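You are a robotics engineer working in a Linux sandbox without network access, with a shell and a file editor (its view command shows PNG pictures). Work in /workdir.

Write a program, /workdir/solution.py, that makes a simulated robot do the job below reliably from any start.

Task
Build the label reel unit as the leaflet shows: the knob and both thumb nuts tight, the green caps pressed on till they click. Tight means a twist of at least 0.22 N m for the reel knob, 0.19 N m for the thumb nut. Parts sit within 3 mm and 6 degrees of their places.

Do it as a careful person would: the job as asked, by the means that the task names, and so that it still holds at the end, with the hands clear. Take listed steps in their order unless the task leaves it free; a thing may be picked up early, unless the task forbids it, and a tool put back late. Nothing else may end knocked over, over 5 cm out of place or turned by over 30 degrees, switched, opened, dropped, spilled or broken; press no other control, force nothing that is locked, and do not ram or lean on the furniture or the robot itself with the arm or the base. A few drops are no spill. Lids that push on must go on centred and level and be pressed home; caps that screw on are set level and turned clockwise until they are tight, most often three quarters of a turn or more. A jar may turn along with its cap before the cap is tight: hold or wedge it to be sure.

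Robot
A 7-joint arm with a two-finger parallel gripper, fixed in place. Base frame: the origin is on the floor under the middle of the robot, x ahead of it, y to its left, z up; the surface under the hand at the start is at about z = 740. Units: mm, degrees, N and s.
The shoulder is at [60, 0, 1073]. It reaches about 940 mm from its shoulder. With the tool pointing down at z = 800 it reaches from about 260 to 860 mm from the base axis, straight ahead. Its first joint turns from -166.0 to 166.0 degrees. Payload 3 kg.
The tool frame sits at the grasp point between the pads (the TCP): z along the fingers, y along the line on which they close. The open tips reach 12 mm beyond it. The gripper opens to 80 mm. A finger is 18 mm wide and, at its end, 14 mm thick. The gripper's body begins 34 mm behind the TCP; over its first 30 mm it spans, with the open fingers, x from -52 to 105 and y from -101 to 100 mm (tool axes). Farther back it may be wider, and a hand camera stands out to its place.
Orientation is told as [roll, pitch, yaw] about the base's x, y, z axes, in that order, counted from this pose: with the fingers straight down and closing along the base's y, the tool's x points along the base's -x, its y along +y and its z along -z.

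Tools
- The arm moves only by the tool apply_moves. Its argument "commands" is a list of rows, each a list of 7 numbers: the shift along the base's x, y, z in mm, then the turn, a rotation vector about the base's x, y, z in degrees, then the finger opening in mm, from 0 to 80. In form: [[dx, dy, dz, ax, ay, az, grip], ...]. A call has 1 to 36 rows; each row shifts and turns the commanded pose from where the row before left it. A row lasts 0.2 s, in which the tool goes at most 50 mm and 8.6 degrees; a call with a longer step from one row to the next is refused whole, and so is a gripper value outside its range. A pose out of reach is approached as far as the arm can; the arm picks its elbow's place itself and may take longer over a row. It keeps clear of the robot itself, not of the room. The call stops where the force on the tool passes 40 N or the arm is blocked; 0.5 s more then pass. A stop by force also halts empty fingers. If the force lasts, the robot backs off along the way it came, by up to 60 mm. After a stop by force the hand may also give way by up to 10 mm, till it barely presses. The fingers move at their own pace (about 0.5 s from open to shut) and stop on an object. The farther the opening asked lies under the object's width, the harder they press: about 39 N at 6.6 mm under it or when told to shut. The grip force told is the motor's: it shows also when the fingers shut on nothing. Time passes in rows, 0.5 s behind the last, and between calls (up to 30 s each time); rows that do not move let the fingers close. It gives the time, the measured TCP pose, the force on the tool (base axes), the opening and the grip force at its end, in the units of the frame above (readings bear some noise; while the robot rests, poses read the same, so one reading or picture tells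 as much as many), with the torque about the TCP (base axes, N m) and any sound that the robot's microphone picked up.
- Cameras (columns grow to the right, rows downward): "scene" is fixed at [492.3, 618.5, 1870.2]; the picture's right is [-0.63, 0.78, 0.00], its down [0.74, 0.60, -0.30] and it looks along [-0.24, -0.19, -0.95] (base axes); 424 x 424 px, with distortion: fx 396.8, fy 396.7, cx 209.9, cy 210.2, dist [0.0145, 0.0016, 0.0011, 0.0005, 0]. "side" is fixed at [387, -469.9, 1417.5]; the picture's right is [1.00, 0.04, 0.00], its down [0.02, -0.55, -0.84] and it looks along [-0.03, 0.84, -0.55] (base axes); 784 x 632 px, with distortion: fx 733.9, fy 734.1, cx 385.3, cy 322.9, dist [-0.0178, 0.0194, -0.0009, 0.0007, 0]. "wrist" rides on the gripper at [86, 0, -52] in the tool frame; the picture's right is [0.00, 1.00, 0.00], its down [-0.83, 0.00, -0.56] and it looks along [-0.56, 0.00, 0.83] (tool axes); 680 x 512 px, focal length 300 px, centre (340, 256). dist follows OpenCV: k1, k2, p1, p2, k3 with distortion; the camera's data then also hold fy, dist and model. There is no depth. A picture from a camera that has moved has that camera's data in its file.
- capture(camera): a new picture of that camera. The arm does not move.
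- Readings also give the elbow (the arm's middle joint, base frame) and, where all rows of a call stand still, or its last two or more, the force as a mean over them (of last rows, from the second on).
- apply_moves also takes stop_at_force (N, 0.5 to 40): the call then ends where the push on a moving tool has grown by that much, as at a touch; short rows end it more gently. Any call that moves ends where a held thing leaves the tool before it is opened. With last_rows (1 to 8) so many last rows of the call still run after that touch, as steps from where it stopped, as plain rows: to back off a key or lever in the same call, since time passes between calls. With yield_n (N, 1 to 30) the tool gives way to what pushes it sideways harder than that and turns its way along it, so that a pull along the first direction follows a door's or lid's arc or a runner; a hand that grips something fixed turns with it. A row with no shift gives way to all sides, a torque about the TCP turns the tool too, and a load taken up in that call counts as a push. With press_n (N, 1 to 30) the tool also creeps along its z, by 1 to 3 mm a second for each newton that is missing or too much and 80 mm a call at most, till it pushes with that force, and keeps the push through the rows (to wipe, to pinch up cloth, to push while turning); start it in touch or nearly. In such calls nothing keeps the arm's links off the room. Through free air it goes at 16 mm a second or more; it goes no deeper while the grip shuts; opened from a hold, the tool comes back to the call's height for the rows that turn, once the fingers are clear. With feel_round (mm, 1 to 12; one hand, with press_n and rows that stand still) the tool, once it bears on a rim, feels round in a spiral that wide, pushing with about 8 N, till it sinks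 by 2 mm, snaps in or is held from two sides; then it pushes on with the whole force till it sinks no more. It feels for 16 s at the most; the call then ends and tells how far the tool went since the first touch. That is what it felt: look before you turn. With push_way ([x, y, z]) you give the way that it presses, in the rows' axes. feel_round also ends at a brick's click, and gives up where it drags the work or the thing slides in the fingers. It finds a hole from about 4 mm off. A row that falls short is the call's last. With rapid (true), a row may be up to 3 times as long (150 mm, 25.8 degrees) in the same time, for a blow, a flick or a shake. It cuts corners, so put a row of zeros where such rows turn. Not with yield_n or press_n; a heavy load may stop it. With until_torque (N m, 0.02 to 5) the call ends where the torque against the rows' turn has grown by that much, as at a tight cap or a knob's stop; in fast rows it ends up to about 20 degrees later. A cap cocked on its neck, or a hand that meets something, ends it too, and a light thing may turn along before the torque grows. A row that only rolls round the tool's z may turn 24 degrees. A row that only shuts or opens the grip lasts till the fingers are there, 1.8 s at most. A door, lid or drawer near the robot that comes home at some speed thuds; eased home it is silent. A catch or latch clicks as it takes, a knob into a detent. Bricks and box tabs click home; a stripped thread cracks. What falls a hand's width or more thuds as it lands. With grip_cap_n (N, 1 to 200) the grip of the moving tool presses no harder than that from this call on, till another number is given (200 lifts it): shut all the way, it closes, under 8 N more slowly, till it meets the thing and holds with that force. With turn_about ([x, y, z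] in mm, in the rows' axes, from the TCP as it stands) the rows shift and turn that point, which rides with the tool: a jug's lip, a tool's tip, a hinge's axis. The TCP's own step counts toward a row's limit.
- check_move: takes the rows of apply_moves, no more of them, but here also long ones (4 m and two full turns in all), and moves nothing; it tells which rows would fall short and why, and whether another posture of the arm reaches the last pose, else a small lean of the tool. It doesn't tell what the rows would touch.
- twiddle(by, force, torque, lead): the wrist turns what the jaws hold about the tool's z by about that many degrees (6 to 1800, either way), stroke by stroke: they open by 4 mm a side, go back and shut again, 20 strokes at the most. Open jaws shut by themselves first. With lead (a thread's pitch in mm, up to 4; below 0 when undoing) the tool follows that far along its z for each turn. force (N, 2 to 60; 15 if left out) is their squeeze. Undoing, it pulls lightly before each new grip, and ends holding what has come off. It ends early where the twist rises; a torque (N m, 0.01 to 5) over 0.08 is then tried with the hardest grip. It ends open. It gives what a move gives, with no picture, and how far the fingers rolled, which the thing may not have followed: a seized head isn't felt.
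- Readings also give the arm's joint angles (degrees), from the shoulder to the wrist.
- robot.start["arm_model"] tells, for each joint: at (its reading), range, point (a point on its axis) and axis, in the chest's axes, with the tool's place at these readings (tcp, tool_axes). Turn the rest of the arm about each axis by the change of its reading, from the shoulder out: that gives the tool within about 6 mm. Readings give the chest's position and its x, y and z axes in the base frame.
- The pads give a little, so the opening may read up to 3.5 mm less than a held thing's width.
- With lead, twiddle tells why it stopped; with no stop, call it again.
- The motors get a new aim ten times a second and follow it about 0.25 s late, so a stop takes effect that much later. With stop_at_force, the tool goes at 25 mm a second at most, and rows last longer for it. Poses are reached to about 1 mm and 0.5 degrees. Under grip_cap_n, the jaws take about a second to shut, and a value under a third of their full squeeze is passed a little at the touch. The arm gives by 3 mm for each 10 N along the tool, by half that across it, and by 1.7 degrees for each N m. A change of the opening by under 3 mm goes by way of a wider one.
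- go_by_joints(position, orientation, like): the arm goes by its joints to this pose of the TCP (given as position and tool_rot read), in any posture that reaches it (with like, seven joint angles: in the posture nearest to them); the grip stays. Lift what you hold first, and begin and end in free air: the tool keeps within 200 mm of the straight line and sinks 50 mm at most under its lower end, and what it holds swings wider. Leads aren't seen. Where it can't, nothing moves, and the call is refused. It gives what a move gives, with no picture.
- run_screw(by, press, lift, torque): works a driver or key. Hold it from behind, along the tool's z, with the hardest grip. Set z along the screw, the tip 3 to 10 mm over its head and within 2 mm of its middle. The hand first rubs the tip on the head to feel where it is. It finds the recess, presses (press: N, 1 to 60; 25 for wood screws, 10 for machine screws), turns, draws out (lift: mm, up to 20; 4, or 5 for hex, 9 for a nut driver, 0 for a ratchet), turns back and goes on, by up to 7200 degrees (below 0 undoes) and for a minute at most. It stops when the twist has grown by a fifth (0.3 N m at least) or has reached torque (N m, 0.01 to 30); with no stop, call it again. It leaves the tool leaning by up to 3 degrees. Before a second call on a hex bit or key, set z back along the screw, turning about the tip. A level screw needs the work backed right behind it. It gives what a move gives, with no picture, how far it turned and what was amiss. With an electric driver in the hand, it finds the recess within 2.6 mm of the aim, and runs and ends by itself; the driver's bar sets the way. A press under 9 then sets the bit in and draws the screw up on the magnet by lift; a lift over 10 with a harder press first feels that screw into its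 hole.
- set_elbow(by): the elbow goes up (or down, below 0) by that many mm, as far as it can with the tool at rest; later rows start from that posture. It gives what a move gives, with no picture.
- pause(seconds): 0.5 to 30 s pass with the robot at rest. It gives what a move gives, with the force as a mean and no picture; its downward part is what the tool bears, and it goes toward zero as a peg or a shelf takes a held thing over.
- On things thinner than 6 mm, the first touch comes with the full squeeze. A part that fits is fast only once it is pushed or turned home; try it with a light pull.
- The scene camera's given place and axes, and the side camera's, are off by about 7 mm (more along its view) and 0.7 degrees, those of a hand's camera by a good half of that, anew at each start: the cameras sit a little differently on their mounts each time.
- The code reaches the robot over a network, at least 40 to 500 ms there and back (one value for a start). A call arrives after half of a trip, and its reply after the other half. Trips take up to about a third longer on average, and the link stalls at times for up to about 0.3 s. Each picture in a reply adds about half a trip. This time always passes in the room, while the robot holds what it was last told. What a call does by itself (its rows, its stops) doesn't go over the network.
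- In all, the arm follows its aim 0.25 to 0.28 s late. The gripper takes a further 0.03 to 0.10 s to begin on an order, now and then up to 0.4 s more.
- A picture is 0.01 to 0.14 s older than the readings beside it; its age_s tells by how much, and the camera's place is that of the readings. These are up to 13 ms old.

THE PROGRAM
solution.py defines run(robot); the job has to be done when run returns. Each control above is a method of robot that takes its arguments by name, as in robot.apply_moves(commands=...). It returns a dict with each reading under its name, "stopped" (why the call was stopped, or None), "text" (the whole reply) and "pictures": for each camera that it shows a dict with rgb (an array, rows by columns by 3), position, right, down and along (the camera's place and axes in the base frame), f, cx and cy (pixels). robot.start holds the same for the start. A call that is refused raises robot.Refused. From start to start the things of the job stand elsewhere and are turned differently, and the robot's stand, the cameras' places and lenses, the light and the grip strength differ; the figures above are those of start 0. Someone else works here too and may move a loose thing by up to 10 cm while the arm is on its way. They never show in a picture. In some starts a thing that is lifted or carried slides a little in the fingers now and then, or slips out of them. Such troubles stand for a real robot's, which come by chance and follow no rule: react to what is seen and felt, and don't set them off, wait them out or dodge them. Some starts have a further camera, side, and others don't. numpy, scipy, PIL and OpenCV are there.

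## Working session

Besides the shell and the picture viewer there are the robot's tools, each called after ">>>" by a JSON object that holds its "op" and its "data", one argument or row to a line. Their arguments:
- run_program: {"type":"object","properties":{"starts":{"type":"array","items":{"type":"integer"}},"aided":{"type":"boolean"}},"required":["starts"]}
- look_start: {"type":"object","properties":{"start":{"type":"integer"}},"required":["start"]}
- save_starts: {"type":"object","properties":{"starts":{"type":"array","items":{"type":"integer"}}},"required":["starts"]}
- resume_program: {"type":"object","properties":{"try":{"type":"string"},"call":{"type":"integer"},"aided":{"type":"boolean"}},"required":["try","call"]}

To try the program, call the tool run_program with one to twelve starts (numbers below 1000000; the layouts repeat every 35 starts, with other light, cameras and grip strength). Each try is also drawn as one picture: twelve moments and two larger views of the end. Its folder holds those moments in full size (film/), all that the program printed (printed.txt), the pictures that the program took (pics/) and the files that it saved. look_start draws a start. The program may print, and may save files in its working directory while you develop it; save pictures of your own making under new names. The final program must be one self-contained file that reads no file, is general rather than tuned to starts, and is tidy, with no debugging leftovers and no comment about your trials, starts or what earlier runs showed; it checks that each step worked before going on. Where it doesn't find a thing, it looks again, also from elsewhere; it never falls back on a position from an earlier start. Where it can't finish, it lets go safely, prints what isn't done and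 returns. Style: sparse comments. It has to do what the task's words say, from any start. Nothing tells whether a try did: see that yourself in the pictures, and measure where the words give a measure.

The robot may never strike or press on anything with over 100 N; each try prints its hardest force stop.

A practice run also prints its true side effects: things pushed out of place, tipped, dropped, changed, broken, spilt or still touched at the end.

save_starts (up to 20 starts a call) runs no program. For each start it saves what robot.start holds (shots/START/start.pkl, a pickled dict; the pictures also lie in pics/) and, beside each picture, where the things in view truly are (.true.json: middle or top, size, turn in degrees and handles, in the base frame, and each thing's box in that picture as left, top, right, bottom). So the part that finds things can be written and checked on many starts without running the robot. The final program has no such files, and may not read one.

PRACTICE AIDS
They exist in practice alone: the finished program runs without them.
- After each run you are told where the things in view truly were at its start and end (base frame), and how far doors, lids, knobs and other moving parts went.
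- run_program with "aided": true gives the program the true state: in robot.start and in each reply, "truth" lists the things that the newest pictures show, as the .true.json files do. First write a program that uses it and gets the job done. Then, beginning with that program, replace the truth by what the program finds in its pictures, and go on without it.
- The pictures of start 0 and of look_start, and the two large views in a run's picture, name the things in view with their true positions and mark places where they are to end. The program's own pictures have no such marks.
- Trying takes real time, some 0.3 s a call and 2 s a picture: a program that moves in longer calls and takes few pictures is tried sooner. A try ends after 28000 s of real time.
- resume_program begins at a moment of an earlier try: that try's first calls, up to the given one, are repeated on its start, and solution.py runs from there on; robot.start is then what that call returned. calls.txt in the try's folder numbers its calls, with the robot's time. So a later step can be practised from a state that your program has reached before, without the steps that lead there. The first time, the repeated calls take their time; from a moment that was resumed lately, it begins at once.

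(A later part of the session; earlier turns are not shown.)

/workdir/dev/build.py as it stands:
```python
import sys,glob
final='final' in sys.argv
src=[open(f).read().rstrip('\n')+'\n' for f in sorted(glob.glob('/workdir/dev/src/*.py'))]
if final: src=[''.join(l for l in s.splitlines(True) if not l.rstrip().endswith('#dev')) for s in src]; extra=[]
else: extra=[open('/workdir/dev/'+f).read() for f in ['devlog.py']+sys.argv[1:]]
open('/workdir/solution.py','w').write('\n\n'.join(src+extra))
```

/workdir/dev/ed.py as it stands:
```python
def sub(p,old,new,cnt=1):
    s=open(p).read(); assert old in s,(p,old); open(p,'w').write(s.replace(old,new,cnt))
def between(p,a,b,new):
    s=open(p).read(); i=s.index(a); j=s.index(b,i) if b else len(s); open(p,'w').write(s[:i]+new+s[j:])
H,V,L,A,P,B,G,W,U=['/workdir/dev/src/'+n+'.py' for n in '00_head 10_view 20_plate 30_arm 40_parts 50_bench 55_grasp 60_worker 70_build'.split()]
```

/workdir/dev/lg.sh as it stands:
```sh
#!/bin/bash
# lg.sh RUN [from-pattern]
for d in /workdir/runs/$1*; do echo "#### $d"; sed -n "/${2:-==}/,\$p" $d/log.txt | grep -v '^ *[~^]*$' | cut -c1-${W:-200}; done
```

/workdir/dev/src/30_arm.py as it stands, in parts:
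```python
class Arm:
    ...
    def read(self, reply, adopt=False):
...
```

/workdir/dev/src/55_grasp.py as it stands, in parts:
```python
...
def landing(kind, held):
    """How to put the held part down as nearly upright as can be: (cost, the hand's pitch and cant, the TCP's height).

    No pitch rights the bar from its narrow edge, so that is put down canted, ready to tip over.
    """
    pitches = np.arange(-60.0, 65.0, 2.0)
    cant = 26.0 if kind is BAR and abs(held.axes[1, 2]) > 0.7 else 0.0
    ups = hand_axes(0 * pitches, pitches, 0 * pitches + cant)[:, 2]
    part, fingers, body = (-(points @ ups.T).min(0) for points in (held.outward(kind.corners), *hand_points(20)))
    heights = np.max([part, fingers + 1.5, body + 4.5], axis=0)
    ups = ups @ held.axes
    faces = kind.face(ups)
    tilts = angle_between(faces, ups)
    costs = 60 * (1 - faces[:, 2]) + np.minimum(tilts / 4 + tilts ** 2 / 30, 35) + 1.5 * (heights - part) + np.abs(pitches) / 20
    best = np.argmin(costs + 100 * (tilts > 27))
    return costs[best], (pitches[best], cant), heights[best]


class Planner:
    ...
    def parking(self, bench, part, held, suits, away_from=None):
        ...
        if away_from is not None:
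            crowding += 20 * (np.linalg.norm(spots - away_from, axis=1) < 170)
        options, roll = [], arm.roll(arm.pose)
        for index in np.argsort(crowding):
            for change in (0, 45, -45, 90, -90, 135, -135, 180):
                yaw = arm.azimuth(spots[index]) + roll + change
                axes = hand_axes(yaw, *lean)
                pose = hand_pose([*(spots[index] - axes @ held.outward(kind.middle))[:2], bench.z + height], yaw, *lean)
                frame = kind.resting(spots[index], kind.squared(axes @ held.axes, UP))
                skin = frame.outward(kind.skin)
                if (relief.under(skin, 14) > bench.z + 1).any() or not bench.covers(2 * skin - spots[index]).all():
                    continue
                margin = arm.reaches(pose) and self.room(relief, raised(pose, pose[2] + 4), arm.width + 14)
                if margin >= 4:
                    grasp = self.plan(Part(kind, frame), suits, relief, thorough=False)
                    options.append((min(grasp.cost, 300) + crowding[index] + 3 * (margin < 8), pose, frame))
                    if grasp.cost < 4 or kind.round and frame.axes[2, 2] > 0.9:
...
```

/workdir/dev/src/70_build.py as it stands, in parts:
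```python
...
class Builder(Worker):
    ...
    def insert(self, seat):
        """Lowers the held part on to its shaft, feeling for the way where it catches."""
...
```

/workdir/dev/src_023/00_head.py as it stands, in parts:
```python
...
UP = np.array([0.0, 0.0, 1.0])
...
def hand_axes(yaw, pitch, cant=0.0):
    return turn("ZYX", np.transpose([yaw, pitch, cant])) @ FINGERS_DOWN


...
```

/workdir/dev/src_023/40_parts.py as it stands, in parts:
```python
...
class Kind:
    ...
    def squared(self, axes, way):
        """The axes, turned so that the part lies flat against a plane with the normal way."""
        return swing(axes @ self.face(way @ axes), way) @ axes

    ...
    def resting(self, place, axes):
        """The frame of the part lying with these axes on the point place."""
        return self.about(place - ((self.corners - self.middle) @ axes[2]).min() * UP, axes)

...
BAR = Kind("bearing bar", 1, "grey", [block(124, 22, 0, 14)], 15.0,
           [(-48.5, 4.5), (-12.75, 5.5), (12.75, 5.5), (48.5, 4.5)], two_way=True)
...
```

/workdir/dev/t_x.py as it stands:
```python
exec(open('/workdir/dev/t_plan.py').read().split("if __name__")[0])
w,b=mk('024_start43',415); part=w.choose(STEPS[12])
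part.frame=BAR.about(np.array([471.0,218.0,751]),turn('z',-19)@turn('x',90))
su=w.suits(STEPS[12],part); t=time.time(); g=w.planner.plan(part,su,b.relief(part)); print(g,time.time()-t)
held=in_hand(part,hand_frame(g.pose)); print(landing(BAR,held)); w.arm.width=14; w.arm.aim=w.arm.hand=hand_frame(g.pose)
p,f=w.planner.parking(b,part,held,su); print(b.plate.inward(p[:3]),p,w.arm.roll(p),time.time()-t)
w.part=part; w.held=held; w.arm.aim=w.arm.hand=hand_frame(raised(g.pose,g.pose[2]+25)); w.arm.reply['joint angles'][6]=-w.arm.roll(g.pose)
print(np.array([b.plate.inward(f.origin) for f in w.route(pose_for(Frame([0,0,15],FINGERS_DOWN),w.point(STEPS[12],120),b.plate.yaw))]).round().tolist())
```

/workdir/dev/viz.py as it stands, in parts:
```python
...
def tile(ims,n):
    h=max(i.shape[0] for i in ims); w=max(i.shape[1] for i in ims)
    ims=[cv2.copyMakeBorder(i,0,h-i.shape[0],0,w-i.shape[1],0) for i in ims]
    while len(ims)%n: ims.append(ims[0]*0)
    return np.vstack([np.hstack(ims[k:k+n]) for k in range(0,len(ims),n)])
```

```bash
cd /workdir/dev; sed -n 148,175p src/40_parts.py; cat > /tmp/e.py <<'EOF'
exec(open('/workdir/dev/ed.py').read())
sub(G,"cant = 26.0 if kind is BAR and abs(held.axes[1, 2]) > 0.7 else 0.0","cant = 26.0 * np.round(held.axes[1, 2]) if kind is BAR else 0.0")
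sub(G,"best = np.argmin(costs + 100 * (tilts > 27))","best = np.argmin(costs + 100 * (tilts > 27) + 200 * (kind is BAR) * np.abs(faces[:, 0]))")
sub(G,"frame = kind.resting(spots[index], kind.squared(axes @ held.axes, UP))","frame = kind.resting(spots[index], kind.squared(hand_axes(yaw, lean[0], 3 * lean[1]) @ held.axes, UP))")
EOF
python3 /tmp/e.py; python3 build.py; time python3 t_x.py
```

```text
class Part:
    """A part on the bench; it is doubtful when it may be lying in any way, and missing when its place is not known."""

    def __init__(self, kind, frame):
        self.kind, self.frame = kind, frame
        self.fitted = self.missing = False
        self.doubtful = not self.upright
        self.failed_grasps, self.doubts = [], 0

    @property
    def middle(self):
        return self.frame.outward(self.kind.middle)

    def convinced(self, sure, enough):
        """Whether a sighting this sure will do; less is asked after each one that did not."""
        self.missing = sure < max(enough - 0.05 * self.doubts, 0.45)
        self.doubts += self.missing
        return not self.missing

    @property
    def upright(self):
        return angle_between(self.frame.axes[:, 2], UP) < 5


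def colour_match(kind, frame, views, shifts, depth, relief=None):
    """For each shift of the part: how well its colour fills its outline and ends there, and in how many views."""
    total, weight = np.zeros(len(shifts)), np.zeros(len(shifts))
    for view in views:
Grasp(cost=np.float64(105.0583380326067), pose=array([471., 218., 760., -19.,   0.,   0.]), opening=np.float64(30.00003819888418)) 0.8688981533050537
(np.float64(89.27525340329862), (np.float64(-2.0), np.float64(26.0)), np.float64(23.19542802283659))
[ 146.89 -176.53    3.2 ] [505.52 184.16 763.12 110.57  -2.    26.  ] 88.06924116003756 1.2590253353118896
[[99.0, -177.0, 41.0], [99.0, -177.0, 56.0], [99.0, -177.0, 56.0], [97.0, -168.0, 67.0], [95.0, -150.0, 70.0], [91.0, -133.0, 86.0], [87.0, -115.0, 100.0], [83.0, -97.0, 120.0], [78.0, -79.0, 140.0], [73.0, -62.0, 140.0], [67.0, -44.0, 140.0], [63.0, -35.0, 140.0], [63.0, -35.0, 135.0], [63.0, -35.0, 135.0]]
real	0m2.236s
user	0m2.241s
sys	0m0.136s
```

```bash
cd /workdir/dev; python3 build.py x9.py
```

```text
(no output)
```

>>> {"op": "run_program", "data": {
  "starts": [8,12,15,18,21,22,23],
  "aided": true
}}

```text
start 8: the program ran to its end; ended at 148 s after 56 calls; force stops 0; side effects: lu bridge is still touched; picture: runs/028_start8/film.png
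truly, at the start (base frame, mm): spacer collar middle [427.0, 669.0, 747.0], turned 52.0 degrees; reel flange middle [415.0, 345.0, 751.0], turned 32.0 degrees; reel flange middle [303.0, 533.0, 751.0], turned -31.0 degrees; small label roll middle [267.0, 657.0, 770.0], turned -59.0 degrees; label sensor middle [429.0, 589.0, 763.0], turned -69.0 degrees; drive roller middle [509.0, 154.0, 772.0], turned -125.0 degrees; pressure roller middle [773.0, 326.0, 772.0], turned -166.0 degrees; guide roller middle [634.0, 488.0, 772.0], turned 151.0 degrees; guide roller middle [663.0, 434.0, 772.0], turned 167.0 degrees; bearing bar middle [485.0, 249.0, 747.0], turned 72.0 degrees; reel knob middle [373.0, 698.0, 750.0], turned -114.0 degrees; thumb nut middle [634.0, 43.0, 748.0], turned -66.0 degrees; thumb nut middle [850.0, 248.0, 748.0], turned 136.0 degrees; shaft cap middle [566.0, 134.0, 748.0], turned 161.0 degrees; shaft cap middle [551.0, 227.0, 748.0], turned -75.0 degrees
truly, at the end (base frame, mm): spacer collar middle [427.0, 669.0, 747.0], turned 52.0 degrees; reel flange middle [415.0, 345.0, 751.0], turned 32.0 degrees; reel flange middle [303.0, 533.0, 751.0], turned -31.0 degrees; small label roll middle [267.0, 657.0, 770.0], turned -59.0 degrees; label sensor middle [429.0, 589.0, 763.0], turned -69.0 degrees; drive roller middle [509.0, 154.0, 772.0], turned -125.0 degrees; pressure roller middle [773.0, 326.0, 772.0], turned -166.0 degrees; guide roller middle [634.0, 488.0, 772.0], turned 151.0 degrees; guide roller middle [663.0, 434.0, 772.0], turned 167.0 degrees; bearing bar middle [745.0, 84.0, 853.0], turned 3.0 degrees; reel knob middle [373.0, 698.0, 750.0], turned -114.0 degrees; thumb nut middle [634.0, 43.0, 748.0], turned -66.0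 degrees; thumb nut middle [850.0, 248.0, 748.0], turned 136.0 degrees; shaft cap middle [566.0, 134.0, 748.0], turned 161.0 degrees; shaft cap middle [551.0, 227.0, 748.0], turned -75.0 degrees; small parts tray middle [648.0, 150.0, 744.0], turned -45.0 degrees

start 12: the program ran to its end; ended at 433 s after 193 calls; force stops 0; side effects: none; picture: runs/028_start12/film.png
truly, at the start (base frame, mm): spacer collar middle [496.0, -10.0, 747.0], turned -152.0 degrees; reel flange middle [562.0, 228.0, 751.0], turned 96.0 degrees; reel flange middle [414.0, 303.0, 751.0], turned 162.0 degrees; small label roll middle [487.0, -78.0, 770.0], turned -95.0 degrees; label sensor middle [513.0, 346.0, 763.0], turned 107.0 degrees; drive roller middle [723.0, -391.0, 772.0], turned 121.0 degrees; pressure roller middle [717.0, -227.0, 772.0], turned -20.0 degrees; guide roller middle [581.0, -465.0, 772.0], turned 31.0 degrees; guide roller middle [580.0, -210.0, 772.0], turned -42.0 degrees; bearing bar middle [437.0, 87.0, 747.0], turned -74.0 degrees; reel knob middle [794.0, 237.0, 750.0], turned 99.0 degrees; thumb nut middle [499.0, -392.0, 753.0], turned -41.0 degrees; thumb nut middle [382.0, -132.0, 748.0], turned 179.0 degrees; shaft cap middle [404.0, -27.0, 748.0], turned -54.0 degrees; shaft cap middle [424.0, -232.0, 748.0], turned 71.0 degrees; small parts tray middle [514.0, -302.0, 744.0], turned -90.0 degrees
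truly, at the end (base frame, mm): spacer collar middle [496.0, -10.0, 747.0], turned -152.0 degrees; reel flange middle [561.0, 229.0, 751.0], turned 96.0 degrees; reel flange middle [414.0, 303.0, 751.0], turned 162.0 degrees; small label roll middle [487.0, -78.0, 770.0], turned -95.0 degrees; label sensor middle [513.0, 346.0, 763.0], turned 107.0 degrees; drive roller middle [723.0, -391.0, 772.0], turned 121.0 degrees; pressure roller middle [717.0, -227.0, 772.0], turned -20.0 degrees; guide roller middle [581.0, -465.0, 772.0], turned 31.0 degrees; guide roller middle [580.0, -210.0, 772.0], turned -42.0 degrees; bearing bar middle [641.0, 209.0, 750.0], turned 2.0 degrees; reel knob middle [794.0, 237.0, 750.0], turned 99.0 degrees; thumb nut middle [499.0, -392.0, 753.0], turned -41.0 degrees; thumb nut middle [382.0, -132.0, 748.0], turned 179.0 degrees; shaft cap middle [404.0, -27.0, 748.0], turned -54.0 degrees; shaft cap middle [424.0, -232.0, 748.0], turned 71.0 degrees; leaflet middle [890.0, -49.0, 873.0], turned -90.0 degrees

start 15: the program ran to its end; ended at 262 s after 111 calls; force stops 1, the hardest at 40 N; side effects: lu bridge is still touched; lu roll is still touched; picture: runs/028_start15/film.png
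truly, at the start (base frame, mm): spacer collar middle [678.0, 259.0, 747.0], turned -24.0 degrees; reel flange middle [493.0, 74.0, 751.0], turned -177.0 degrees; reel flange middle [476.0, 215.0, 751.0], turned 5.0 degrees; small label roll middle [478.0, 321.0, 770.0], turned -1.0 degrees; label sensor middle [723.0, -56.0, 763.0], turned 103.0 degrees; drive roller middle [730.0, -273.0, 772.0], turned -113.0 degrees; pressure roller middle [526.0, -85.0, 772.0], turned -106.0 degrees; guide roller middle [400.0, -107.0, 772.0], turned -22.0 degrees; guide roller middle [519.0, -128.0, 772.0], turned 98.0 degrees; bearing bar middle [453.0, -25.0, 747.0], turned -18.0 degrees; reel knob middle [762.0, 204.0, 750.0], turned -64.0 degrees; thumb nut middle [443.0, -97.0, 748.0], turned -84.0 degrees; thumb nut middle [437.0, -295.0, 748.0], turned -8.0 degrees; shaft cap middle [581.0, -405.0, 748.0], turned -143.0 degrees; shaft cap middle [425.0, -400.0, 748.0], turned -101.0 degrees; small parts tray middle [514.0, -352.0, 744.0], turned -90.0 degrees
truly, at the end (base frame, mm): spacer collar middle [678.0, 259.0, 747.0], turned -24.0 degrees; reel flange middle [493.0, 74.0, 751.0], turned -177.0 degrees; reel flange middle [476.0, 215.0, 751.0], turned 5.0 degrees; small label roll middle [478.0, 321.0, 770.0], turned -1.0 degrees; label sensor middle [723.0, -56.0, 763.0], turned 103.0 degrees; drive roller middle [730.0, -273.0, 772.0], turned -113.0 degrees; pressure roller middle [526.0, -85.0, 772.0], turned -106.0 degrees; guide roller middle [400.0, -107.0, 772.0], turned -22.0 degrees; guide roller middle [519.0, -128.0, 772.0], turned 98.0 degrees; bearing bar middle [607.0, 159.0, 867.0], turned 17.0 degrees; reel knob middle [762.0, 204.0, 750.0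], turned -64.0 degrees; thumb nut middle [443.0, -97.0, 748.0], turned -84.0 degrees; thumb nut middle [437.0, -295.0, 748.0], turned -8.0 degrees; shaft cap middle [581.0, -405.0, 748.0], turned -143.0 degrees; shaft cap middle [425.0, -400.0, 748.0], turned -101.0 degrees; leaflet middle [901.0, -132.0, 873.0], turned -90.0 degrees

start 18: the program ran to its end; ended at 121 s after 50 calls; force stops 0; side effects: lu bridge is still touched; picture: runs/028_start18/film.png
truly, at the start (base frame, mm): spacer collar middle [254.0, 813.0, 747.0], turned -80.0 degrees; reel flange middle [234.0, 459.0, 751.0], turned 118.0 degrees; reel flange middle [115.0, 582.0, 751.0], turned -140.0 degrees; small label roll middle [257.0, 591.0, 770.0], turned 39.0 degrees; label sensor middle [477.0, 646.0, 763.0], turned -91.0 degrees; drive roller middle [695.0, 128.0, 772.0], turned 23.0 degrees; pressure roller middle [753.0, 160.0, 772.0], turned -49.0 degrees; guide roller middle [575.0, 285.0, 772.0], turned 67.0 degrees; guide roller middle [472.0, 155.0, 772.0], turned -175.0 degrees; bearing bar middle [333.0, 356.0, 747.0], turned 4.0 degrees; reel knob middle [162.0, 681.0, 750.0], turned -176.0 degrees; thumb nut middle [660.0, 91.0, 748.0], turned 69.0 degrees; thumb nut middle [646.0, 439.0, 748.0], turned -3.0 degrees; shaft cap middle [536.0, 158.0, 748.0], turned 57.0 degrees; shaft cap middle [552.0, 334.0, 748.0], turned 53.0 degrees
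truly, at the end (base frame, mm): spacer collar middle [254.0, 813.0, 747.0], turned -80.0 degrees; reel flange middle [234.0, 459.0, 751.0], turned 118.0 degrees; reel flange middle [115.0, 582.0, 751.0], turned -140.0 degrees; small label roll middle [257.0, 591.0, 770.0], turned 39.0 degrees; label sensor middle [477.0, 646.0, 763.0], turned -91.0 degrees; drive roller middle [695.0, 128.0, 772.0], turned 23.0 degrees; pressure roller middle [753.0, 160.0, 772.0], turned -49.0 degrees; guide roller middle [575.0, 285.0, 772.0], turned 67.0 degrees; guide roller middle [472.0, 155.0, 772.0], turned -175.0 degrees; bearing bar middle [685.0, 245.0, 868.0], turned 22.0 degrees; reel knob middle [162.0, 681.0, 750.0], turned -176.0 degrees; thumb nut middle [660.0, 91.0, 748.0], turned 69.0 degrees; thumb nut middle [646.0, 439.0, 748.0], turned -3.0 degrees; shaft cap middle [536.0, 158.0, 748.0], turned 57.0 degrees; shaft cap middle [552.0, 334.0, 748.0], turned 53.0 degrees; roller tray middle [664.0, 310.0, 750.0], turned -45.0 degrees

start 21: the program ran to its end; ended at 523 s after 215 calls; force stops 1, the hardest at 40 N; side effects: lu bridge was dropped, not set down; picture: runs/028_start21/film.png
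truly, at the start (base frame, mm): spacer collar middle [531.0, 549.0, 747.0], turned 150.0 degrees; reel flange middle [253.0, 600.0, 751.0], turned -53.0 degrees; reel flange middle [154.0, 510.0, 751.0], turned 33.0 degrees; small label roll middle [369.0, 770.0, 770.0], turned 73.0 degrees; label sensor middle [273.0, 479.0, 763.0], turned 34.0 degrees; drive roller middle [652.0, 403.0, 772.0], turned 109.0 degrees; pressure roller middle [596.0, 109.0, 772.0], turned 120.0 degrees; guide roller middle [598.0, 347.0, 772.0], turned -161.0 degrees; guide roller middle [590.0, 245.0, 777.0], turned 103.0 degrees; bearing bar middle [275.0, 341.0, 747.0], turned -27.0 degrees; reel knob middle [231.0, 718.0, 750.0], turned 34.0 degrees; thumb nut middle [397.0, 246.0, 748.0], turned -163.0 degrees; thumb nut middle [491.0, 137.0, 748.0], turned -81.0 degrees; shaft cap middle [719.0, 378.0, 748.0], turned 136.0 degrees; shaft cap middle [653.0, 475.0, 748.0], turned -155.0 degrees
truly, at the end (base frame, mm): spacer collar middle [531.0, 549.0, 747.0], turned 150.0 degrees; reel flange middle [248.0, 600.0, 751.0], turned -49.0 degrees; reel flange middle [154.0, 510.0, 751.0], turned 33.0 degrees; small label roll middle [369.0, 770.0, 770.0], turned 73.0 degrees; label sensor middle [273.0, 479.0, 763.0], turned 34.0 degrees; drive roller middle [652.0, 403.0, 772.0], turned 109.0 degrees; pressure roller middle [596.0, 109.0, 772.0], turned 120.0 degrees; guide roller middle [598.0, 347.0, 772.0], turned -161.0 degrees; guide roller middle [590.0, 245.0, 777.0], turned 103.0 degrees; bearing bar middle [346.0, 614.0, 747.0], turned -112.0 degrees; reel knob middle [230.0, 722.0, 750.0], turned 21.0 degrees; thumb nut middle [397.0, 246.0, 748.0], turned -163.0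 degrees; thumb nut middle [491.0, 137.0, 748.0], turned -81.0 degrees; shaft cap middle [719.0, 378.0, 748.0], turned 136.0 degrees; shaft cap middle [653.0, 475.0, 748.0], turned -155.0 degrees; leaflet middle [687.0, 643.0, 873.0], turned -44.0 degrees

start 22: the program ran to its end; ended at 505 s after 188 calls; force stops 0; side effects: none; picture: runs/028_start22/film.png
truly, at the start (base frame, mm): spacer collar middle [413.0, 466.0, 747.0], turned -80.0 degrees; reel flange middle [305.0, 328.0, 751.0], turned -21.0 degrees; reel flange middle [206.0, 439.0, 751.0], turned -34.0 degrees; small label roll middle [454.0, 722.0, 770.0], turned 121.0 degrees; label sensor middle [325.0, 581.0, 763.0], turned 91.0 degrees; drive roller middle [881.0, 110.0, 772.0], turned 141.0 degrees; pressure roller middle [781.0, 246.0, 772.0], turned -126.0 degrees; guide roller middle [698.0, 126.0, 772.0], turned -86.0 degrees; guide roller middle [881.0, 29.0, 772.0], turned -166.0 degrees; bearing bar middle [418.0, 220.0, 747.0], turned -22.0 degrees; reel knob middle [284.0, 521.0, 750.0], turned -84.0 degrees; thumb nut middle [464.0, 134.0, 748.0], turned 47.0 degrees; thumb nut middle [339.0, 202.0, 748.0], turned -45.0 degrees; shaft cap middle [577.0, 117.0, 753.0], turned -179.0 degrees; shaft cap middle [508.0, 111.0, 748.0], turned 108.0 degrees
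truly, at the end (base frame, mm): spacer collar middle [413.0, 466.0, 747.0], turned -80.0 degrees; reel flange middle [305.0, 328.0, 751.0], turned -21.0 degrees; reel flange middle [193.0, 443.0, 751.0], turned -22.0 degrees; small label roll middle [454.0, 722.0, 770.0], turned 121.0 degrees; label sensor middle [325.0, 581.0, 763.0], turned 91.0 degrees; drive roller middle [881.0, 110.0, 772.0], turned 141.0 degrees; pressure roller middle [781.0, 246.0, 772.0], turned -126.0 degrees; guide roller middle [698.0, 126.0, 772.0], turned -86.0 degrees; guide roller middle [881.0, 29.0, 772.0], turned -166.0 degrees; bearing bar middle [355.0, 676.0, 751.0], turned 60.0 degrees; reel knob middle [267.0, 530.0, 750.0], turned -69.0 degrees; thumb nut middle [464.0, 134.0, 748.0], turned 47.0 degrees; thumb nut middle [339.0, 202.0, 748.0], turned -45.0 degrees; shaft cap middle [577.0, 117.0, 753.0], turned -179.0 degrees; shaft cap middle [508.0, 111.0, 748.0], turned 108.0 degrees; leaflet middle [698.0, 521.0, 873.0], turned -40.0 degrees

start 23: the program ran to its end; ended at 462 s after 206 calls; force stops 0; side effects: none; picture: runs/028_start23/film.png
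truly, at the start (base frame, mm): spacer collar middle [761.0, 40.0, 747.0], turned -91.0 degrees; reel flange middle [512.0, 106.0, 751.0], turned 133.0 degrees; reel flange middle [548.0, 309.0, 751.0], turned 140.0 degrees; small label roll middle [791.0, 328.0, 770.0], turned 71.0 degrees; label sensor middle [722.0, 289.0, 763.0], turned 104.0 degrees; drive roller middle [446.0, -301.0, 772.0], turned -79.0 degrees; pressure roller middle [765.0, -90.0, 772.0], turned -43.0 degrees; guide roller middle [601.0, -316.0, 777.0], turned 48.0 degrees; guide roller middle [462.0, -350.0, 772.0], turned -75.0 degrees; bearing bar middle [491.0, -48.0, 747.0], turned 6.0 degrees; reel knob middle [782.0, 215.0, 750.0], turned 114.0 degrees; thumb nut middle [873.0, -239.0, 748.0], turned 133.0 degrees; thumb nut middle [457.0, -99.0, 748.0], turned -34.0 degrees; shaft cap middle [800.0, -410.0, 748.0], turned 80.0 degrees; shaft cap middle [578.0, -139.0, 753.0], turned 73.0 degrees
truly, at the end (base frame, mm): spacer collar middle [761.0, 40.0, 747.0], turned -91.0 degrees; reel flange middle [512.0, 106.0, 751.0], turned 133.0 degrees; reel flange middle [515.0, 398.0, 751.0], turned 133.0 degrees; small label roll middle [791.0, 328.0, 770.0], turned 71.0 degrees; label sensor middle [722.0, 289.0, 763.0], turned 104.0 degrees; drive roller middle [446.0, -301.0, 772.0], turned -79.0 degrees; pressure roller middle [765.0, -90.0, 772.0], turned -43.0 degrees; guide roller middle [601.0, -316.0, 777.0], turned 48.0 degrees; guide roller middle [462.0, -350.0, 772.0], turned -75.0 degrees; bearing bar middle [509.0, 324.0, 747.0], turned 14.0 degrees; reel knob middle [782.0, 215.0, 750.0], turned 114.0 degrees; thumb nut middle [873.0, -239.0, 748.0], turned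 133.0 degrees; thumb nut middle [457.0, -99.0, 748.0], turned -34.0 degrees; shaft cap middle [800.0, -410.0, 748.0], turned 80.0 degrees; shaft cap middle [578.0, -139.0, 753.0], turned 73.0 degrees
```

```bash
cd /workdir/dev; W=170 ./lg.sh 028 | grep -v "^ *$" | cut -c1-170 | head -220
```

```text
#### /workdir/runs/028_start12
37|70|44 == edge 100
40|106|45   plan 1.45 [-117.1 -176.6 -5.0] pitch 0.00 roll -86.74 38.00
43|113|45   near 0.82 1.00 [0.4 -1.7 0.0] -0.00
47|121|45   grip 21.30 of 22.00 30.00 at [2.3 1.5 -0.3] j [6, 21, 4, 154, -14, 5, 98]
55|145|47     [  thud  ]
58|149|48   BAR [([-173.0, 47.0, -14.0], 0)]
58|149|48 == edge 80
61|153|55   plan 20.38 [-162.9 97.8 -5.6] pitch 0.00 roll -22.52 38.00
64|166|56   near 0.92 0.82 [0.5 0.3 0.0] -0.56
68|174|56   grip 21.60 of 22.00 28.80 at [0.5 -0.9 -1.8] j [0, 48, 12, 97, -16, 37, 32]
69|175|56   set down [-198.4 147.3 -6.5] pitch 0.00 roll -20.76 lean 0.10
72|180|57   hold 0.54 [-1.3 -0.0 1.4] 0.90 0.54 
74|186|57   landed [0.8 -1.4 -1.0] False [3, 57, 14, 80, -16, 45, 29]
79|194|57   plan 0.37 [-205.0 95.0 -5.0] pitch 0.00 roll -22.35 38.00
82|199|58   near 0.83 1.00 [1.1 -1.3 0.0] 0.00
86|207|58   grip 21.50 of 22.00 30.60 at [1.4 -0.1 0.9] j [3, 49, 13, 94, -16, 38, 32]
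97|232|60   BAR [([-163.0, 52.0, -14.0], 180)]
97|232|60 == edge 100
100|237|67   plan 23.77 [-158.3 103.6 -5.6] pitch 0.00 roll -16.03 38.00
103|249|68   near 0.93 0.82 [0.3 -0.0 0.0] -0.56
107|257|68   grip 22.00 of 22.00 29.60 at [0.6 1.2 -2.7] j [1, 49, 11, 96, -14, 36, 24]
108|259|68   set down [-204.1 147.3 -4.3] pitch -2.00 roll -15.03 lean 1.70
111|263|69   hold 0.71 [0.6 -0.0 0.1] 0.11 0.67 
113|269|69   landed [1.5 1.3 -1.6] False [5, 56, 11, 81, -14, 42, 23]
118|277|70   plan 0.27 [-205.0 95.0 -5.0] pitch 0.00 roll -16.19 38.00
121|282|71   near 0.93 1.00 [1.3 1.7 0.0] 0.00
125|291|71   grip 21.40 of 22.00 29.30 at [-2.9 0.1 1.8] j [4, 48, 12, 96, -15, 37, 25]
126|292|71   set down [-205.1 92.1 -3.0] pitch 0.00 roll -16.40 lean 0.10
129|296|72   hold 0.66 [0.2 -0.0 0.0] 0.19 0.54 
131|302|72   landed [-2.4 -2.1 -0.3] True [4, 48, 11, 97, -14, 36, 25]
136|310|73   plan 0.27 [-205.0 95.0 -5.0] pitch 0.00 roll -16.33 38.00
139|316|74   near 0.93 1.00 [-2.3 -1.6 0.0] 0.00
143|324|74   grip 21.30 of 22.00 30.40 at [0.7 -2.5 0.3] j [4, 48, 11, 96, -14, 37, 24]
151|347|76     [  thud  ]
154|351|76   BAR [([-162.0, 68.0, -14.0], 180)]
154|351|76 == edge 80
157|355|83   plan 15.27 [-167.6 93.1 -5.6] pitch 0.00 roll 1.00 38.00
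160|366|83   near 0.95 1.00 [0.5 0.7 0.0] -0.56
164|374|83   grip 21.70 of 22.00 28.40 at [-0.8 -0.2 0.3] j [5, 47, 8, 98, -10, 36, 6]
165|376|84   set down [-211.9 119.2 -4.4] pitch 0.00 roll 0.70 lean 0.20
168|380|85   hold 0.59 [0.4 0.0 -0.6] 0.18 0.57 
170|386|85   landed [-0.4 0.3 -1.3] False [8, 52, 8, 88, -11, 41, 6]
175|394|86   plan 0.01 [-205.0 95.0 -5.0] pitch 0.00 roll 0.72 38.00
178|399|86   near 0.93 1.00 [-0.9 0.6 0.0] 0.00
182|407|86   grip 21.50 of 22.00 28.60 at [0.3 -0.0 0.4] j [8, 48, 8, 95, -10, 37, 6]
188|423|88     [  thud  ]
193|433|88   BAR [([-239.0, 27.0, -11.0], 178)]
#### /workdir/runs/028_start15
38|72|81 == edge 90
41|107|82   plan 14.62 [-55.1 -161.3 -0.5] pitch 0.00 roll -6.98 40.50
44|113|83   near 0.91 1.00 [-0.3 -0.6 0.0] 0.00
48|122|83   grip 21.50 of 22.00 29.10 at [0.6 -0.8 -0.3] j [-4, 20, 0, 154, 1, 5, 6]
59|150|85   BAR [([-219.0, -2.0, -12.0], 180)]
59|150|85 == edge 90
62|155|86   plan 0.18 [-218.9 -1.8 -4.4] pitch 0.00 roll 10.89 38.00
65|160|87   near 0.80 1.00 [4.2 1.7 0.0] 0.57
69|168|87   grip 21.80 of 22.00 27.20 at [-0.9 -1.1 0.3] j [11, 36, 3, 120, -4, 24, -8]
75|184|88     [ in row 1: the force on the tool passed its limit at 40 N (the readings are from af  1, the hardest at 40 N ]
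77|190|88     [  thud 1, the hardest at 40 N ]
80|194|89   BAR [([-157.0, 24.0, -12.0], 180)]
80|194|89 == edge 100
83|199|93   plan 23.63 [-171.4 74.3 -4.4] pitch 0.00 roll 7.74 38.00
86|207|93   near 0.86 0.88 [-0.4 0.5 0.0] 0.57
90|216|93   grip 21.60 of 22.00 27.80 at [0.1 1.2 -0.2] j [14, 43, -6, 105, 7, 31, -11]
91|217|94   set down [-222.1 119.6 -5.2] pitch 0.00 roll 6.99 lean 0.20
94|222|95   hold 0.60 [-0.8 0.0 1.7] 0.82 0.53 
96|228|95   landed [0.4 1.3 0.4] True [16, 51, -5, 91, 5, 38, -9]
101|235|96   plan 0.13 [-205.0 70.0 -5.0] pitch 0.00 roll 7.56 38.00
104|240|97   near 0.81 1.00 [5.5 2.9 0.0] 0.00
108|249|97   grip 21.80 of 22.00 27.90 at [-0.3 1.4 -0.2] j [16, 44, -4, 104, 4, 32, -9]
111|262|99     [ in row 21: the arm was blocked (forearm on something outside); the commanded pose   2, the hardest at 40 N ]
111|262|99 Traceback (most recent call last):
  File "solution.py", line 1993, in run
    else: drop=rng.choice([80,90,100]); log('== edge',drop); on_edge(w,part,drop)
  File "solution.py", line 1981, in on_edge
    w.move(arm.line(arm.aim,Frame(arm.aim.origin,arm.aim.axes@turn('x',drop)),10)); arm.shift(-22*UP,4,stop_at_force=6)
  File "solution.py", line 1281, in move
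    raise Trouble(f"the arm was stopped on its way ({stop})")
<run_path>.Trouble: the arm was stopped on its way (stopped in row 21: the arm was blocked (forearm on something outside); the commanded pose is now the measured one)
#### /workdir/runs/028_start18
37|61|134 == edge 100
40|95|134   plan 0.83 [3.4 -176.6 -5.0] pitch 0.00 roll -49.60 38.00
43|101|135   near 0.92 1.00 [0.8 -0.6 0.0] -0.00
47|108|135   grip 21.20 of 22.00 28.00 at [1.0 0.2 -0.3] j [61, 26, -6, 144, 14, 11, 39]
50|121|137     [ in row 17: the arm was blocked (forearm on something outside); the commanded pose   1 ]
50|121|137 Traceback (most recent call last):
  File "solution.py", line 1993, in run
    else: drop=rng.choice([80,90,100]); log('== edge',drop); on_edge(w,part,drop)
  File "solution.py", line 1981, in on_edge
    w.move(arm.line(arm.aim,Frame(arm.aim.origin,arm.aim.axes@turn('x',drop)),10)); arm.shift(-22*UP,4,stop_at_force=6)
  File "solution.py", line 1281, in move
    raise Trouble(f"the arm was stopped on its way ({stop})")
<run_path>.Trouble: the arm was stopped on its way (stopped in row 17: the arm was blocked (forearm on something outside); the commanded pose is now the measured one)
#### /workdir/runs/028_start21
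37|70|92 == edge 90
40|106|93   plan 1.41 [-76.5 -228.7 -5.0] pitch 0.00 roll -84.82 38.00
43|113|93   near 0.92 1.00 [-0.2 -0.4 0.0] 0.00
47|121|93   grip 21.20 of 22.00 32.30 at [-0.3 1.6 -0.3] j [58, 22, 0, 152, 1, 6, 85]
53|139|95     [ in row 1: the force on the tool passed its limit at 40 N (the readings are from af  1, the hardest at 40 N ]
58|149|95   BAR [([-276.0, 5.0, -10.0], 175)]
58|149|95 == edge 100
63|164|96   elbow [49.1 41.8 21.6 89.1 -18.0 52.2 -102.8] [0.6 0.1 0.3]
68|172|102   identify [(0.73, 0), (0.6, 44), (0.55, 42), (0.49, 58), (0.45, 34), (0.41, 67)]
68|172|110   find bearing bar 0.51 0.51 [301.2 646.5 747.2] 
68|172|116   identify [(0.72, 0), (0.62, 58), (0.61, 44), (0.6, 18), (0.47, 62)]
68|172|116   examined 0.73 [300.1 646.4 749.3] axis [-0.0 -0.0 10.0] TRUE err [0.1 -0.6 -0.7] tilt 175 vs 0
68|172|116   plan 2.34 [-275.2 4.5 -0.9] pitch 0.00 roll 20.41 38.00
71|197|117   near 0.74 1.00 [0.4 -1.1 0.0] 2.14
75|205|117   grip 21.70 of 22.00 31.90 at [1.5 -0.6 -0.3] j [65, 50, 5, 91, -7, 39, -17]
83|227|119     [  thud 1, the hardest at 40 N ]
84|230|119   NOT THERE [-0.4 5.9 -2.9] [67.1 35.9 -5.4 69.5 2.7 94.7 -1.3]
87|234|120   BAR [([-190.0, 31.0, -13.0], 0)]
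87|234|120 == edge 90
90|238|120   plan 0.48 [-190.2 31.3 -5.2] pitch 0.00 roll 28.81 38.00
93|244|121   near 0.92 1.00 [-0.1 0.2 0.0] -0.21
97|252|122   grip 21.40 of 22.00 32.10 at [-2.1 -0.6 1.8] j [62, 49, 0, 93, 0, 38, -28]
108|278|124   BAR [([-267.0, 2.0, -10.0], 3)]
108|278|124 == edge 80
111|282|125   plan 0.02 [-267.2 2.1 -2.2] pitch 0.00 roll -1.09 38.00
114|287|126   near 0.72 1.00 [-0.2 -1.9 0.0] 2.79
118|295|126   grip 21.60 of 22.00 32.30 at [1.6 0.4 2.2] j [76, 50, -8, 92, 10, 39, -5]
129|322|128   BAR [([-163.0, 47.0, -13.0], 0)]
129|322|128 == edge 100
132|326|136   plan 18.63 [-169.0 98.6 -5.2] pitch 0.00 roll -8.08 38.00
135|338|137   near 0.94 0.82 [-0.3 -0.4 0.0] -0.21
139|346|137   grip 21.40 of 22.00 31.90 at [-2.1 2.8 0.2] j [71, 62, -16, 71, 18, 49, -1]
140|348|138   set down [-196.6 42.8 -4.8] pitch 0.00 roll 171.62 lean 0.20
144|360|139   hold 0.53 [-1.3 -0.0 2.6] 1.66 0.64 
146|365|139   landed [-1.1 2.3 -0.4] False [54, 53, 10, 88, -12, 41, -164]
151|378|140   plan 1.63 [-205.0 95.0 -5.0] pitch 0.00 roll -7.79 38.00
154|382|140   near 0.94 1.00 [-1.0 2.7 0.0] 0.00
158|390|140   grip 21.70 of 22.00 32.20 at [-0.6 -4.3 -0.9] j [73, 62, -16, 70, 18, 49, -1]
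159|392|141   set down [-204.4 91.3 -5.6] pitch 0.00 roll -7.84 lean 0.30
162|396|142   hold 0.80 [-0.5 -0.0 0.5] 0.11 0.79 
164|403|142   landed [-1.4 -2.9 -0.5] True [73, 61, -16, 72, 19, 48, -1]
169|410|142   gone? bearing bar [413.8 660.4 747.2] 0.19 1.00
169|410|143   find bearing bar 0.91 0.91 [415.4 654.7 747.2] 
169|410|143   plan 1.62 [-199.8 92.1 -5.0] pitch 0.00 roll -7.23 38.00
172|416|144   near 0.93 1.00 [0.3 0.3 0.0] 0.00
176|424|144   grip 21.50 of 22.00 32.30 at [1.4 0.2 0.1] j [73, 62, -16, 71, 19, 49, -2]
177|426|144   SLIPPED [-198.6 93.5 19.9] from [-199.8 92.5 -13.0]
179|429|144 == edge 90
185|440|155   find bearing bar 0.81 0.81 [416.4 655.8 747.2] 
194|474|162   identify [(0.81, 0), (0.8, 0), (0.67, 45), (0.66, 42), (0.56, 63)]
194|474|162   examined 0.81 [416.3 656.1 746.9] axis [0.0 -0.0 10.0] TRUE err [0.3 0.1 -0.1] tilt 0 vs 0
197|484|162   plan 1.60 [-200.2 93.8 -5.3] pitch 0.00 roll -5.86 38.00
200|489|163   near 0.92 1.00 [-0.1 0.3 0.0] -0.31
204|497|163   grip 21.70 of 22.00 31.10 at [0.1 0.9 0.2] j [71, 62, -13, 70, 15, 49, -1]
212|518|165     [  thud 1, the hardest at 40 N ]
215|523|165   BAR [([-220.0, 14.0, -13.0], 180)]
#### /workdir/runs/028_start22
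38|77|53 == edge 80
41|112|54   plan 0.91 [10.1 -162.2 -5.0] pitch 0.00 roll -54.32 38.00
44|119|54   near 0.93 1.00 [0.0 -0.6 0.0] -0.00
48|128|54   grip 21.70 of 22.00 32.50 at [-0.5 -0.6 0.4] j [36, 23, -2, 149, 7, 8, 49]
59|156|57   BAR [([-188.0, -77.0, -11.0], 178)]
59|156|57 == edge 90
62|161|58   plan 0.24 [-188.5 -76.6 -2.5] pitch 0.00 roll -14.52 38.00
65|167|58   near 0.85 1.00 [-0.1 0.1 0.0] 2.50
69|175|58   grip 21.40 of 22.00 32.80 at [0.4 0.2 -0.4] j [56, 30, 1, 134, -2, 17, 16]
80|203|61   BAR [([-244.0, -75.0, -13.0], 180)]
80|203|61 == edge 80
83|208|61   plan 0.02 [-243.6 -75.3 -4.5] pitch 0.00 roll -1.45 38.00
86|213|62   near 0.89 1.00 [-0.6 0.3 0.0] 0.50
90|222|62   grip 21.40 of 22.00 33.40 at [0.0 -1.5 -0.8] j [63, 31, 0, 131, 0, 18, 2]
101|248|64   BAR [([-280.0, -94.0, -6.0], 94)]
101|248|64 == tip
110|272|74   identify [(0.77, 90), (0.76, 90), (0.61, 78), (0.6, 90), (0.54, 61), (0.41, 6)]
110|272|82   find bearing bar 0.00 0.55 [263.2 473.1 750.5] FALLEN
110|272|91   identify [(0.76, 90), (0.62, 90), (0.6, 77), (0.43, 0)]
110|272|91   examined 0.77 [261.8 473.9 752.5] axis [8.4 -5.4 0.0] TRUE err [-0.2 -0.1 -1.5] tilt 94 vs 90
110|272|91   gone? reel knob [284.0 521.1 750.0] 0.09 0.78
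110|272|91   find reel knob 0.97 0.97 [267.4 529.4 750.0] 
110|272|92   plan 2.16 [-279.8 -94.7 -1.0] pitch 0.00 roll -9.39 30.00
113|304|93   near 0.84 1.00 [1.8 2.0 0.0] 13.04
117|312|93   grip 13.90 of 14.00 33.30 at [-0.9 0.5 -0.1] j [70, 30, -3, 131, 3, 18, 7]
118|314|94   set down [-357.4 118.9 4.4] pitch -6.00 roll -9.36 lean 64.15
121|321|95   hold 0.74 [1.8 -0.0 0.0] 0.00 0.77 
123|327|95   landed [-0.9 -0.3 -1.3] False [83, 62, -17, 71, -15, 51, 29]
130|339|95   BAR [([-365.0, 115.0, -9.0], 90)]
130|339|95 == tip
139|362|103   identify [(0.71, 90), (0.69, 90), (0.54, 62), (0.48, 0), (-0.03, 25)]
139|362|110   find bearing bar 0.32 0.66 [349.8 682.6 750.5] FALLEN
139|362|117   identify [(0.71, 90), (0.69, 90), (0.68, 90), (0.51, 0), (0.45, 31), (-0.03, 25)]
139|362|117   examined 0.71 [350.0 682.5 750.7] axis [-8.1 5.9 0.0] TRUE err [0.0 0.5 -0.3] tilt 90 vs 90
139|362|117   plan 1.22 [-365.3 115.0 -5.8] pitch 0.00 roll -13.08 30.00
142|389|118   near 0.92 1.00 [0.2 1.0 0.0] 11.16
146|398|118   grip 13.90 of 14.00 33.30 at [0.2 -0.3 0.0] j [69, 60, -3, 72, 3, 48, 12]
147|399|118   set down [-356.3 120.0 3.6] pitch 6.00 roll -13.21 lean 64.15
150|405|119   hold 0.77 [0.2 -0.0 1.2] 0.00 0.77 
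152|411|119   landed [0.2 0.5 -1.5] False [78, 74, -14, 46, -9, 75, 22]
154|415|119     [ in row 7: the held thing left the tool; the commanded pose is now the measured one   ]
159|423|119   BAR [([-364.0, 115.0, -9.0], 90)]
159|423|119 == tip
168|447|128   identify [(0.76, 90), (0.75, 90), (0.74, 90), (0.51, 90), (0.48, 0)]
168|447|133   find bearing bar 0.29 0.72 [350.7 682.5 750.5] FALLEN
168|447|138   identify [(0.75, 90), (0.74, 90), (0.48, 0)]
168|447|138   examined 0.76 [350.6 682.5 750.3] axis [8.3 -5.5 0.0] TRUE err [-0.4 0.5 -0.7] tilt 90 vs 90
168|447|139   plan 1.17 [-364.9 115.5 -6.2] pitch 0.00 roll -10.46 30.00
171|470|139   near 0.90 1.00 [2.3 3.4 0.0] 10.80
175|479|139   grip 13.90 of 14.00 33.30 at [0.9 -0.4 -0.9] j [69, 61, -2, 71, 3, 48, 9]
176|480|139   set down [-356.0 120.2 3.6] pitch 6.00 roll -10.49 lean 64.15
179|486|140   hold 0.74 [3.5 0.0 0.5] 0.00 0.99 SLID
181|492|140   landed [0.6 -1.0 -1.8] False [78, 72, -12, 50, -12, 72, 20]
183|495|140     [ in row 4: the held thing left the tool; the commanded pose is now the measured one   ]
188|504|141   BAR [([-357.0, 114.0, -9.0], 90)]
#### /workdir/runs/028_start23
37|64|41 == edge 80
40|99|42   plan 0.20 [68.6 -173.0 -5.0] pitch 0.00 roll 11.83 38.00
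43|104|43   near 0.85 1.00 [1.5 -0.3 0.0] -0.00
47|111|43   grip 21.70 of 22.00 26.80 at [-2.4 1.4 -1.2] j [1, 24, -5, 147, 11, 9, -20]
56|136|45   NOT THERE [-4.1 -2.9 -4.5] [28.0 24.8 -7.8 87.3 2.4 92.9 -2.3]
59|139|45   BAR [([-151.0, -22.0, -13.0], 0)]
59|139|45 == edge 90
62|143|60   push [-150.9 61.7 -1.3] [-1.0 0.0 0.0] 95 7.50
76|194|67   identify [(0.82, 0), (0.6, 66), (0.56, 46), (0.53, 44)]
76|194|67   examined 0.82 [553.0 171.7 746.7] axis [0.0 -0.0 10.0] TRUE err [0.0 0.7 -0.3] tilt 0 vs 0
76|194|67   plan 6.33 [-150.9 -111.3 -1.0] pitch 0.00 roll -19.78 38.00
79|205|68   near 0.94 1.00 [0.3 0.1 0.0] -0.52
```

```bash
cd /workdir/dev; cat > sim2d.py <<'EOF'
import numpy as np,sys
def sim(cant,gap,dw,v0,legs,N=40,seed=0):
    """hand moves toward -y at v0 when the fingers begin to open; legs=[(duration,vy,vz)] afterwards"""
    r=np.random.default_rng(seed); c=np.radians(cant)
    ey=np.array([np.cos(c),np.sin(c)]); ez=np.array([np.sin(c),-np.cos(c)])
    rise=r.uniform(5,11,N); mu=r.uniform(.15,.4,N); mp=r.uniform(.6,1.2,N); g=gap+r.uniform(0,3,N)
    low=(11+rise)*np.cos(c)+7*np.sin(c)
    H=np.stack([0*g,low+g],1); P=H+rise[:,None]*ez; th=np.full(N,c); V=np.tile([-v0,0.],(N,1)); om=np.zeros(N)
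    C=np.array([[7,11],[-7,11],[-7,-11],[7,-11.]]); dt=5e-5; K=3e5; D=500.; T=sum(l[0] for l in legs)
    def cross(a,b): return a[...,0]*b[...,1]-a[...,1]*b[...,0]
    for i in range(int(T/dt)):
        t=i*dt; tt=t
        for d,vy,vz in legs:
            if tt<d: break
            tt-=d
        HV=np.array([vy,vz]); H=H+HV*dt; w=14+min(dw,160*t); wv=160*(160*t<dw)
        bx=np.stack([np.cos(th),np.sin(th)],1); bz=np.stack([-np.sin(th),np.cos(th)],1)
        R=C[None,:,:1]*bx[:,None]+C[None,:,1:]*bz[:,None]; F=np.zeros((N,2)); F[:,1]=-9810; M=np.zeros(N)
        def hit(R,n,pen,vo,m):
            nonlocal F,M
            if not (pen>0).any(): return
            v=V[:,None]+om[:,None,None]*np.stack([-R[...,1],R[...,0]],-1)-vo; vn=(v*n).sum(-1); vt=v-vn[...,None]*n
            fn=np.where(pen>0,np.maximum(K*pen-D*vn,0),0); s=np.linalg.norm(vt,axis=-1)+1e-9
            f=fn[...,None]*n-(np.minimum(m[:,None]*fn,2500*s)/s)[...,None]*vt; F+=f.sum(1); M+=cross(R,f).sum(1)
        X=P[:,None]+R; hit(R,np.array([0,1.]),-X[...,1],0,mu)
        for s in (1,-1):
            fv=HV+s*ey*wv/2; y=s*((X-H[:,None])@ey)-w/2; z=12-(X-H[:,None])@ez
            ins=(y>0)&(y<14)&(z>0); hit(R,np.where((y<z)[...,None],-s*ey,ez),np.where(ins,np.minimum(y,z),0),fv,mp)
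            Q=H[:,None]+np.array([s*w/2*ey+12*ez,s*(w/2+14)*ey+12*ez])-P[:,None]; a=(Q*bx[:,None]).sum(-1); b=(Q*bz[:,None]).sum(-1)
            pa,pb=7-abs(a),11-abs(b); n=np.where((pa<pb)[...,None],-np.sign(a)[...,None]*bx[:,None],-np.sign(b)[...,None]*bz[:,None])
            hit(Q,n,np.minimum(pa,pb),fv,mp)
        V+=F*dt; om+=M/56.7*dt; P+=V*dt; th+=om*dt
    a=np.degrees(th); return (abs((a%180)-90)<30).mean(),np.round(np.percentile(P[:,0],[0,50,100])),np.round(np.percentile(a,[0,25,50,75,100]))
cases={'old':(26,0,4.5,0,[(.4,0,0),(.6,-16,3),(.6,-20,20),(.4,0,60)]),
'slide':(26,0,9,40,[(.3,-40,6),(.5,-40,40),(.4,0,60)]),
'slide80':(26,0,9,80,[(.2,-80,10),(.3,-80,80),(.4,0,60)]),
'c32':(32,7,9,40,[(.3,-40,6),(.5,-40,40),(.4,0,60)]),
'c40':(40,22,14,0,[(.6,0,0),(.5,0,60)]),
'c40m':(40,22,14,60,[(.4,-60,0),(.5,0,60)]),
'c45':(45,32,14,0,[(.6,0,0),(.5,0,60)]),
'c32s':(32,7,14,0,[(.6,0,0),(.5,-40,40),(.3,0,60)]),
'c50':(50,40,14,0,[(.6,0,0),(.5,0,60)]),
}
if __name__=='__main__':
    from multiprocessing import Pool
    def f(k): return k,sim(*cases[k])
    for x in Pool(8).imap(f,list(cases)): print(x)
EOF
nproc; time python3 sim2d.py
```

```text
2
('old', (np.float64(1.0), array([-12.,  -7.,  -5.]), array([90., 90., 90., 90., 90.])))
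('slide', (np.float64(1.0), array([-12., -10.,  -6.]), array([90., 90., 90., 90., 90.])))
('slide80', (np.float64(1.0), array([-13., -10.,  -7.]), array([90., 90., 90., 90., 90.])))
('c32', (np.float64(0.0), array([ 3.,  7., 12.]), array([-0., -0.,  0.,  0.,  0.])))
('c40', (np.float64(0.1), array([ 3.,  7., 32.]), array([-90.,  -0.,   0.,   0.,   0.])))
('c40m', (np.float64(0.525), array([-20.,  -4.,  24.]), array([-90.,   0.,   0.,  90.,  90.])))
('c45', (np.float64(0.375), array([-13.,   2.,  24.]), array([-90.,  -0.,  -0.,   0.,  90.])))
('c32s', (np.float64(0.0), array([ 8., 11., 15.]), array([-0., -0.,  0.,  0.,  0.])))
('c50', (np.float64(0.9), array([-10.,  28.,  42.]), array([-90., -90., -90., -90.,  90.])))
real	1m26.019s
user	2m42.789s
sys	0m0.251s
```

```bash
cd /workdir/dev; cat > /tmp/s2.py <<'EOF'
import sys; sys.path.insert(0,'/workdir/dev')
from sim2d import *
from multiprocessing import Pool
old=[(.4,0,0),(.6,-16,3),(.6,-20,20),(.3,0,60)]
cs={'old g4':(26,4,4.5,0,old),'old g2':(26,2,4.5,0,old),'slide g4':(26,4,9,60,[(.2,-60,6),(.4,-60,60),(.3,0,60)]),'slide g2':(26,2,9,60,[(.2,-60,6),(.4,-60,60),(.3,0,60)]),
'old dw8':(26,0,8,0,old),'old c22':(22,0,4.5,0,old),'old dw3 g4':(26,4,3,0,old),'slide dw4 g4':(26,4,4,60,[(.2,-60,6),(.4,-60,60),(.3,0,60)])}
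def f(k): return k,sim(*cs[k])
for x in Pool(2).imap(f,list(cs)): print(x)
EOF
time python3 /tmp/s2.py
```

```text
('old g4', (np.float64(0.475), array([-10.,  -6.,   8.]), array([-0., -0.,  0., 90., 90.])))
('old g2', (np.float64(0.925), array([-9., -7., -4.]), array([ 0., 90., 90., 90., 90.])))
('slide g4', (np.float64(0.85), array([-14., -11.,   7.]), array([-0., 90., 90., 90., 90.])))
('slide g2', (np.float64(1.0), array([-15., -11.,  -9.]), array([90., 90., 90., 90., 90.])))
('old dw8', (np.float64(0.775), array([-10.,  -7.,  -4.]), array([-0., 90., 90., 90., 90.])))
('old c22', (np.float64(0.9), array([-14., -10.,  -7.]), array([ 0., 90., 90., 90., 90.])))
('old dw3 g4', (np.float64(0.375), array([-15.,  -6.,   7.]), array([-0.,  0.,  0., 90., 90.])))
('slide dw4 g4', (np.float64(0.325), array([-16.,  -9.,   4.]), array([-0., -0.,  0., 90., 90.])))
real	1m52.138s
user	3m34.728s
sys	0m0.116s
```

```bash
cd /workdir/dev; cp -r src src_028; python3 build.py
```

```text
(no output)
```

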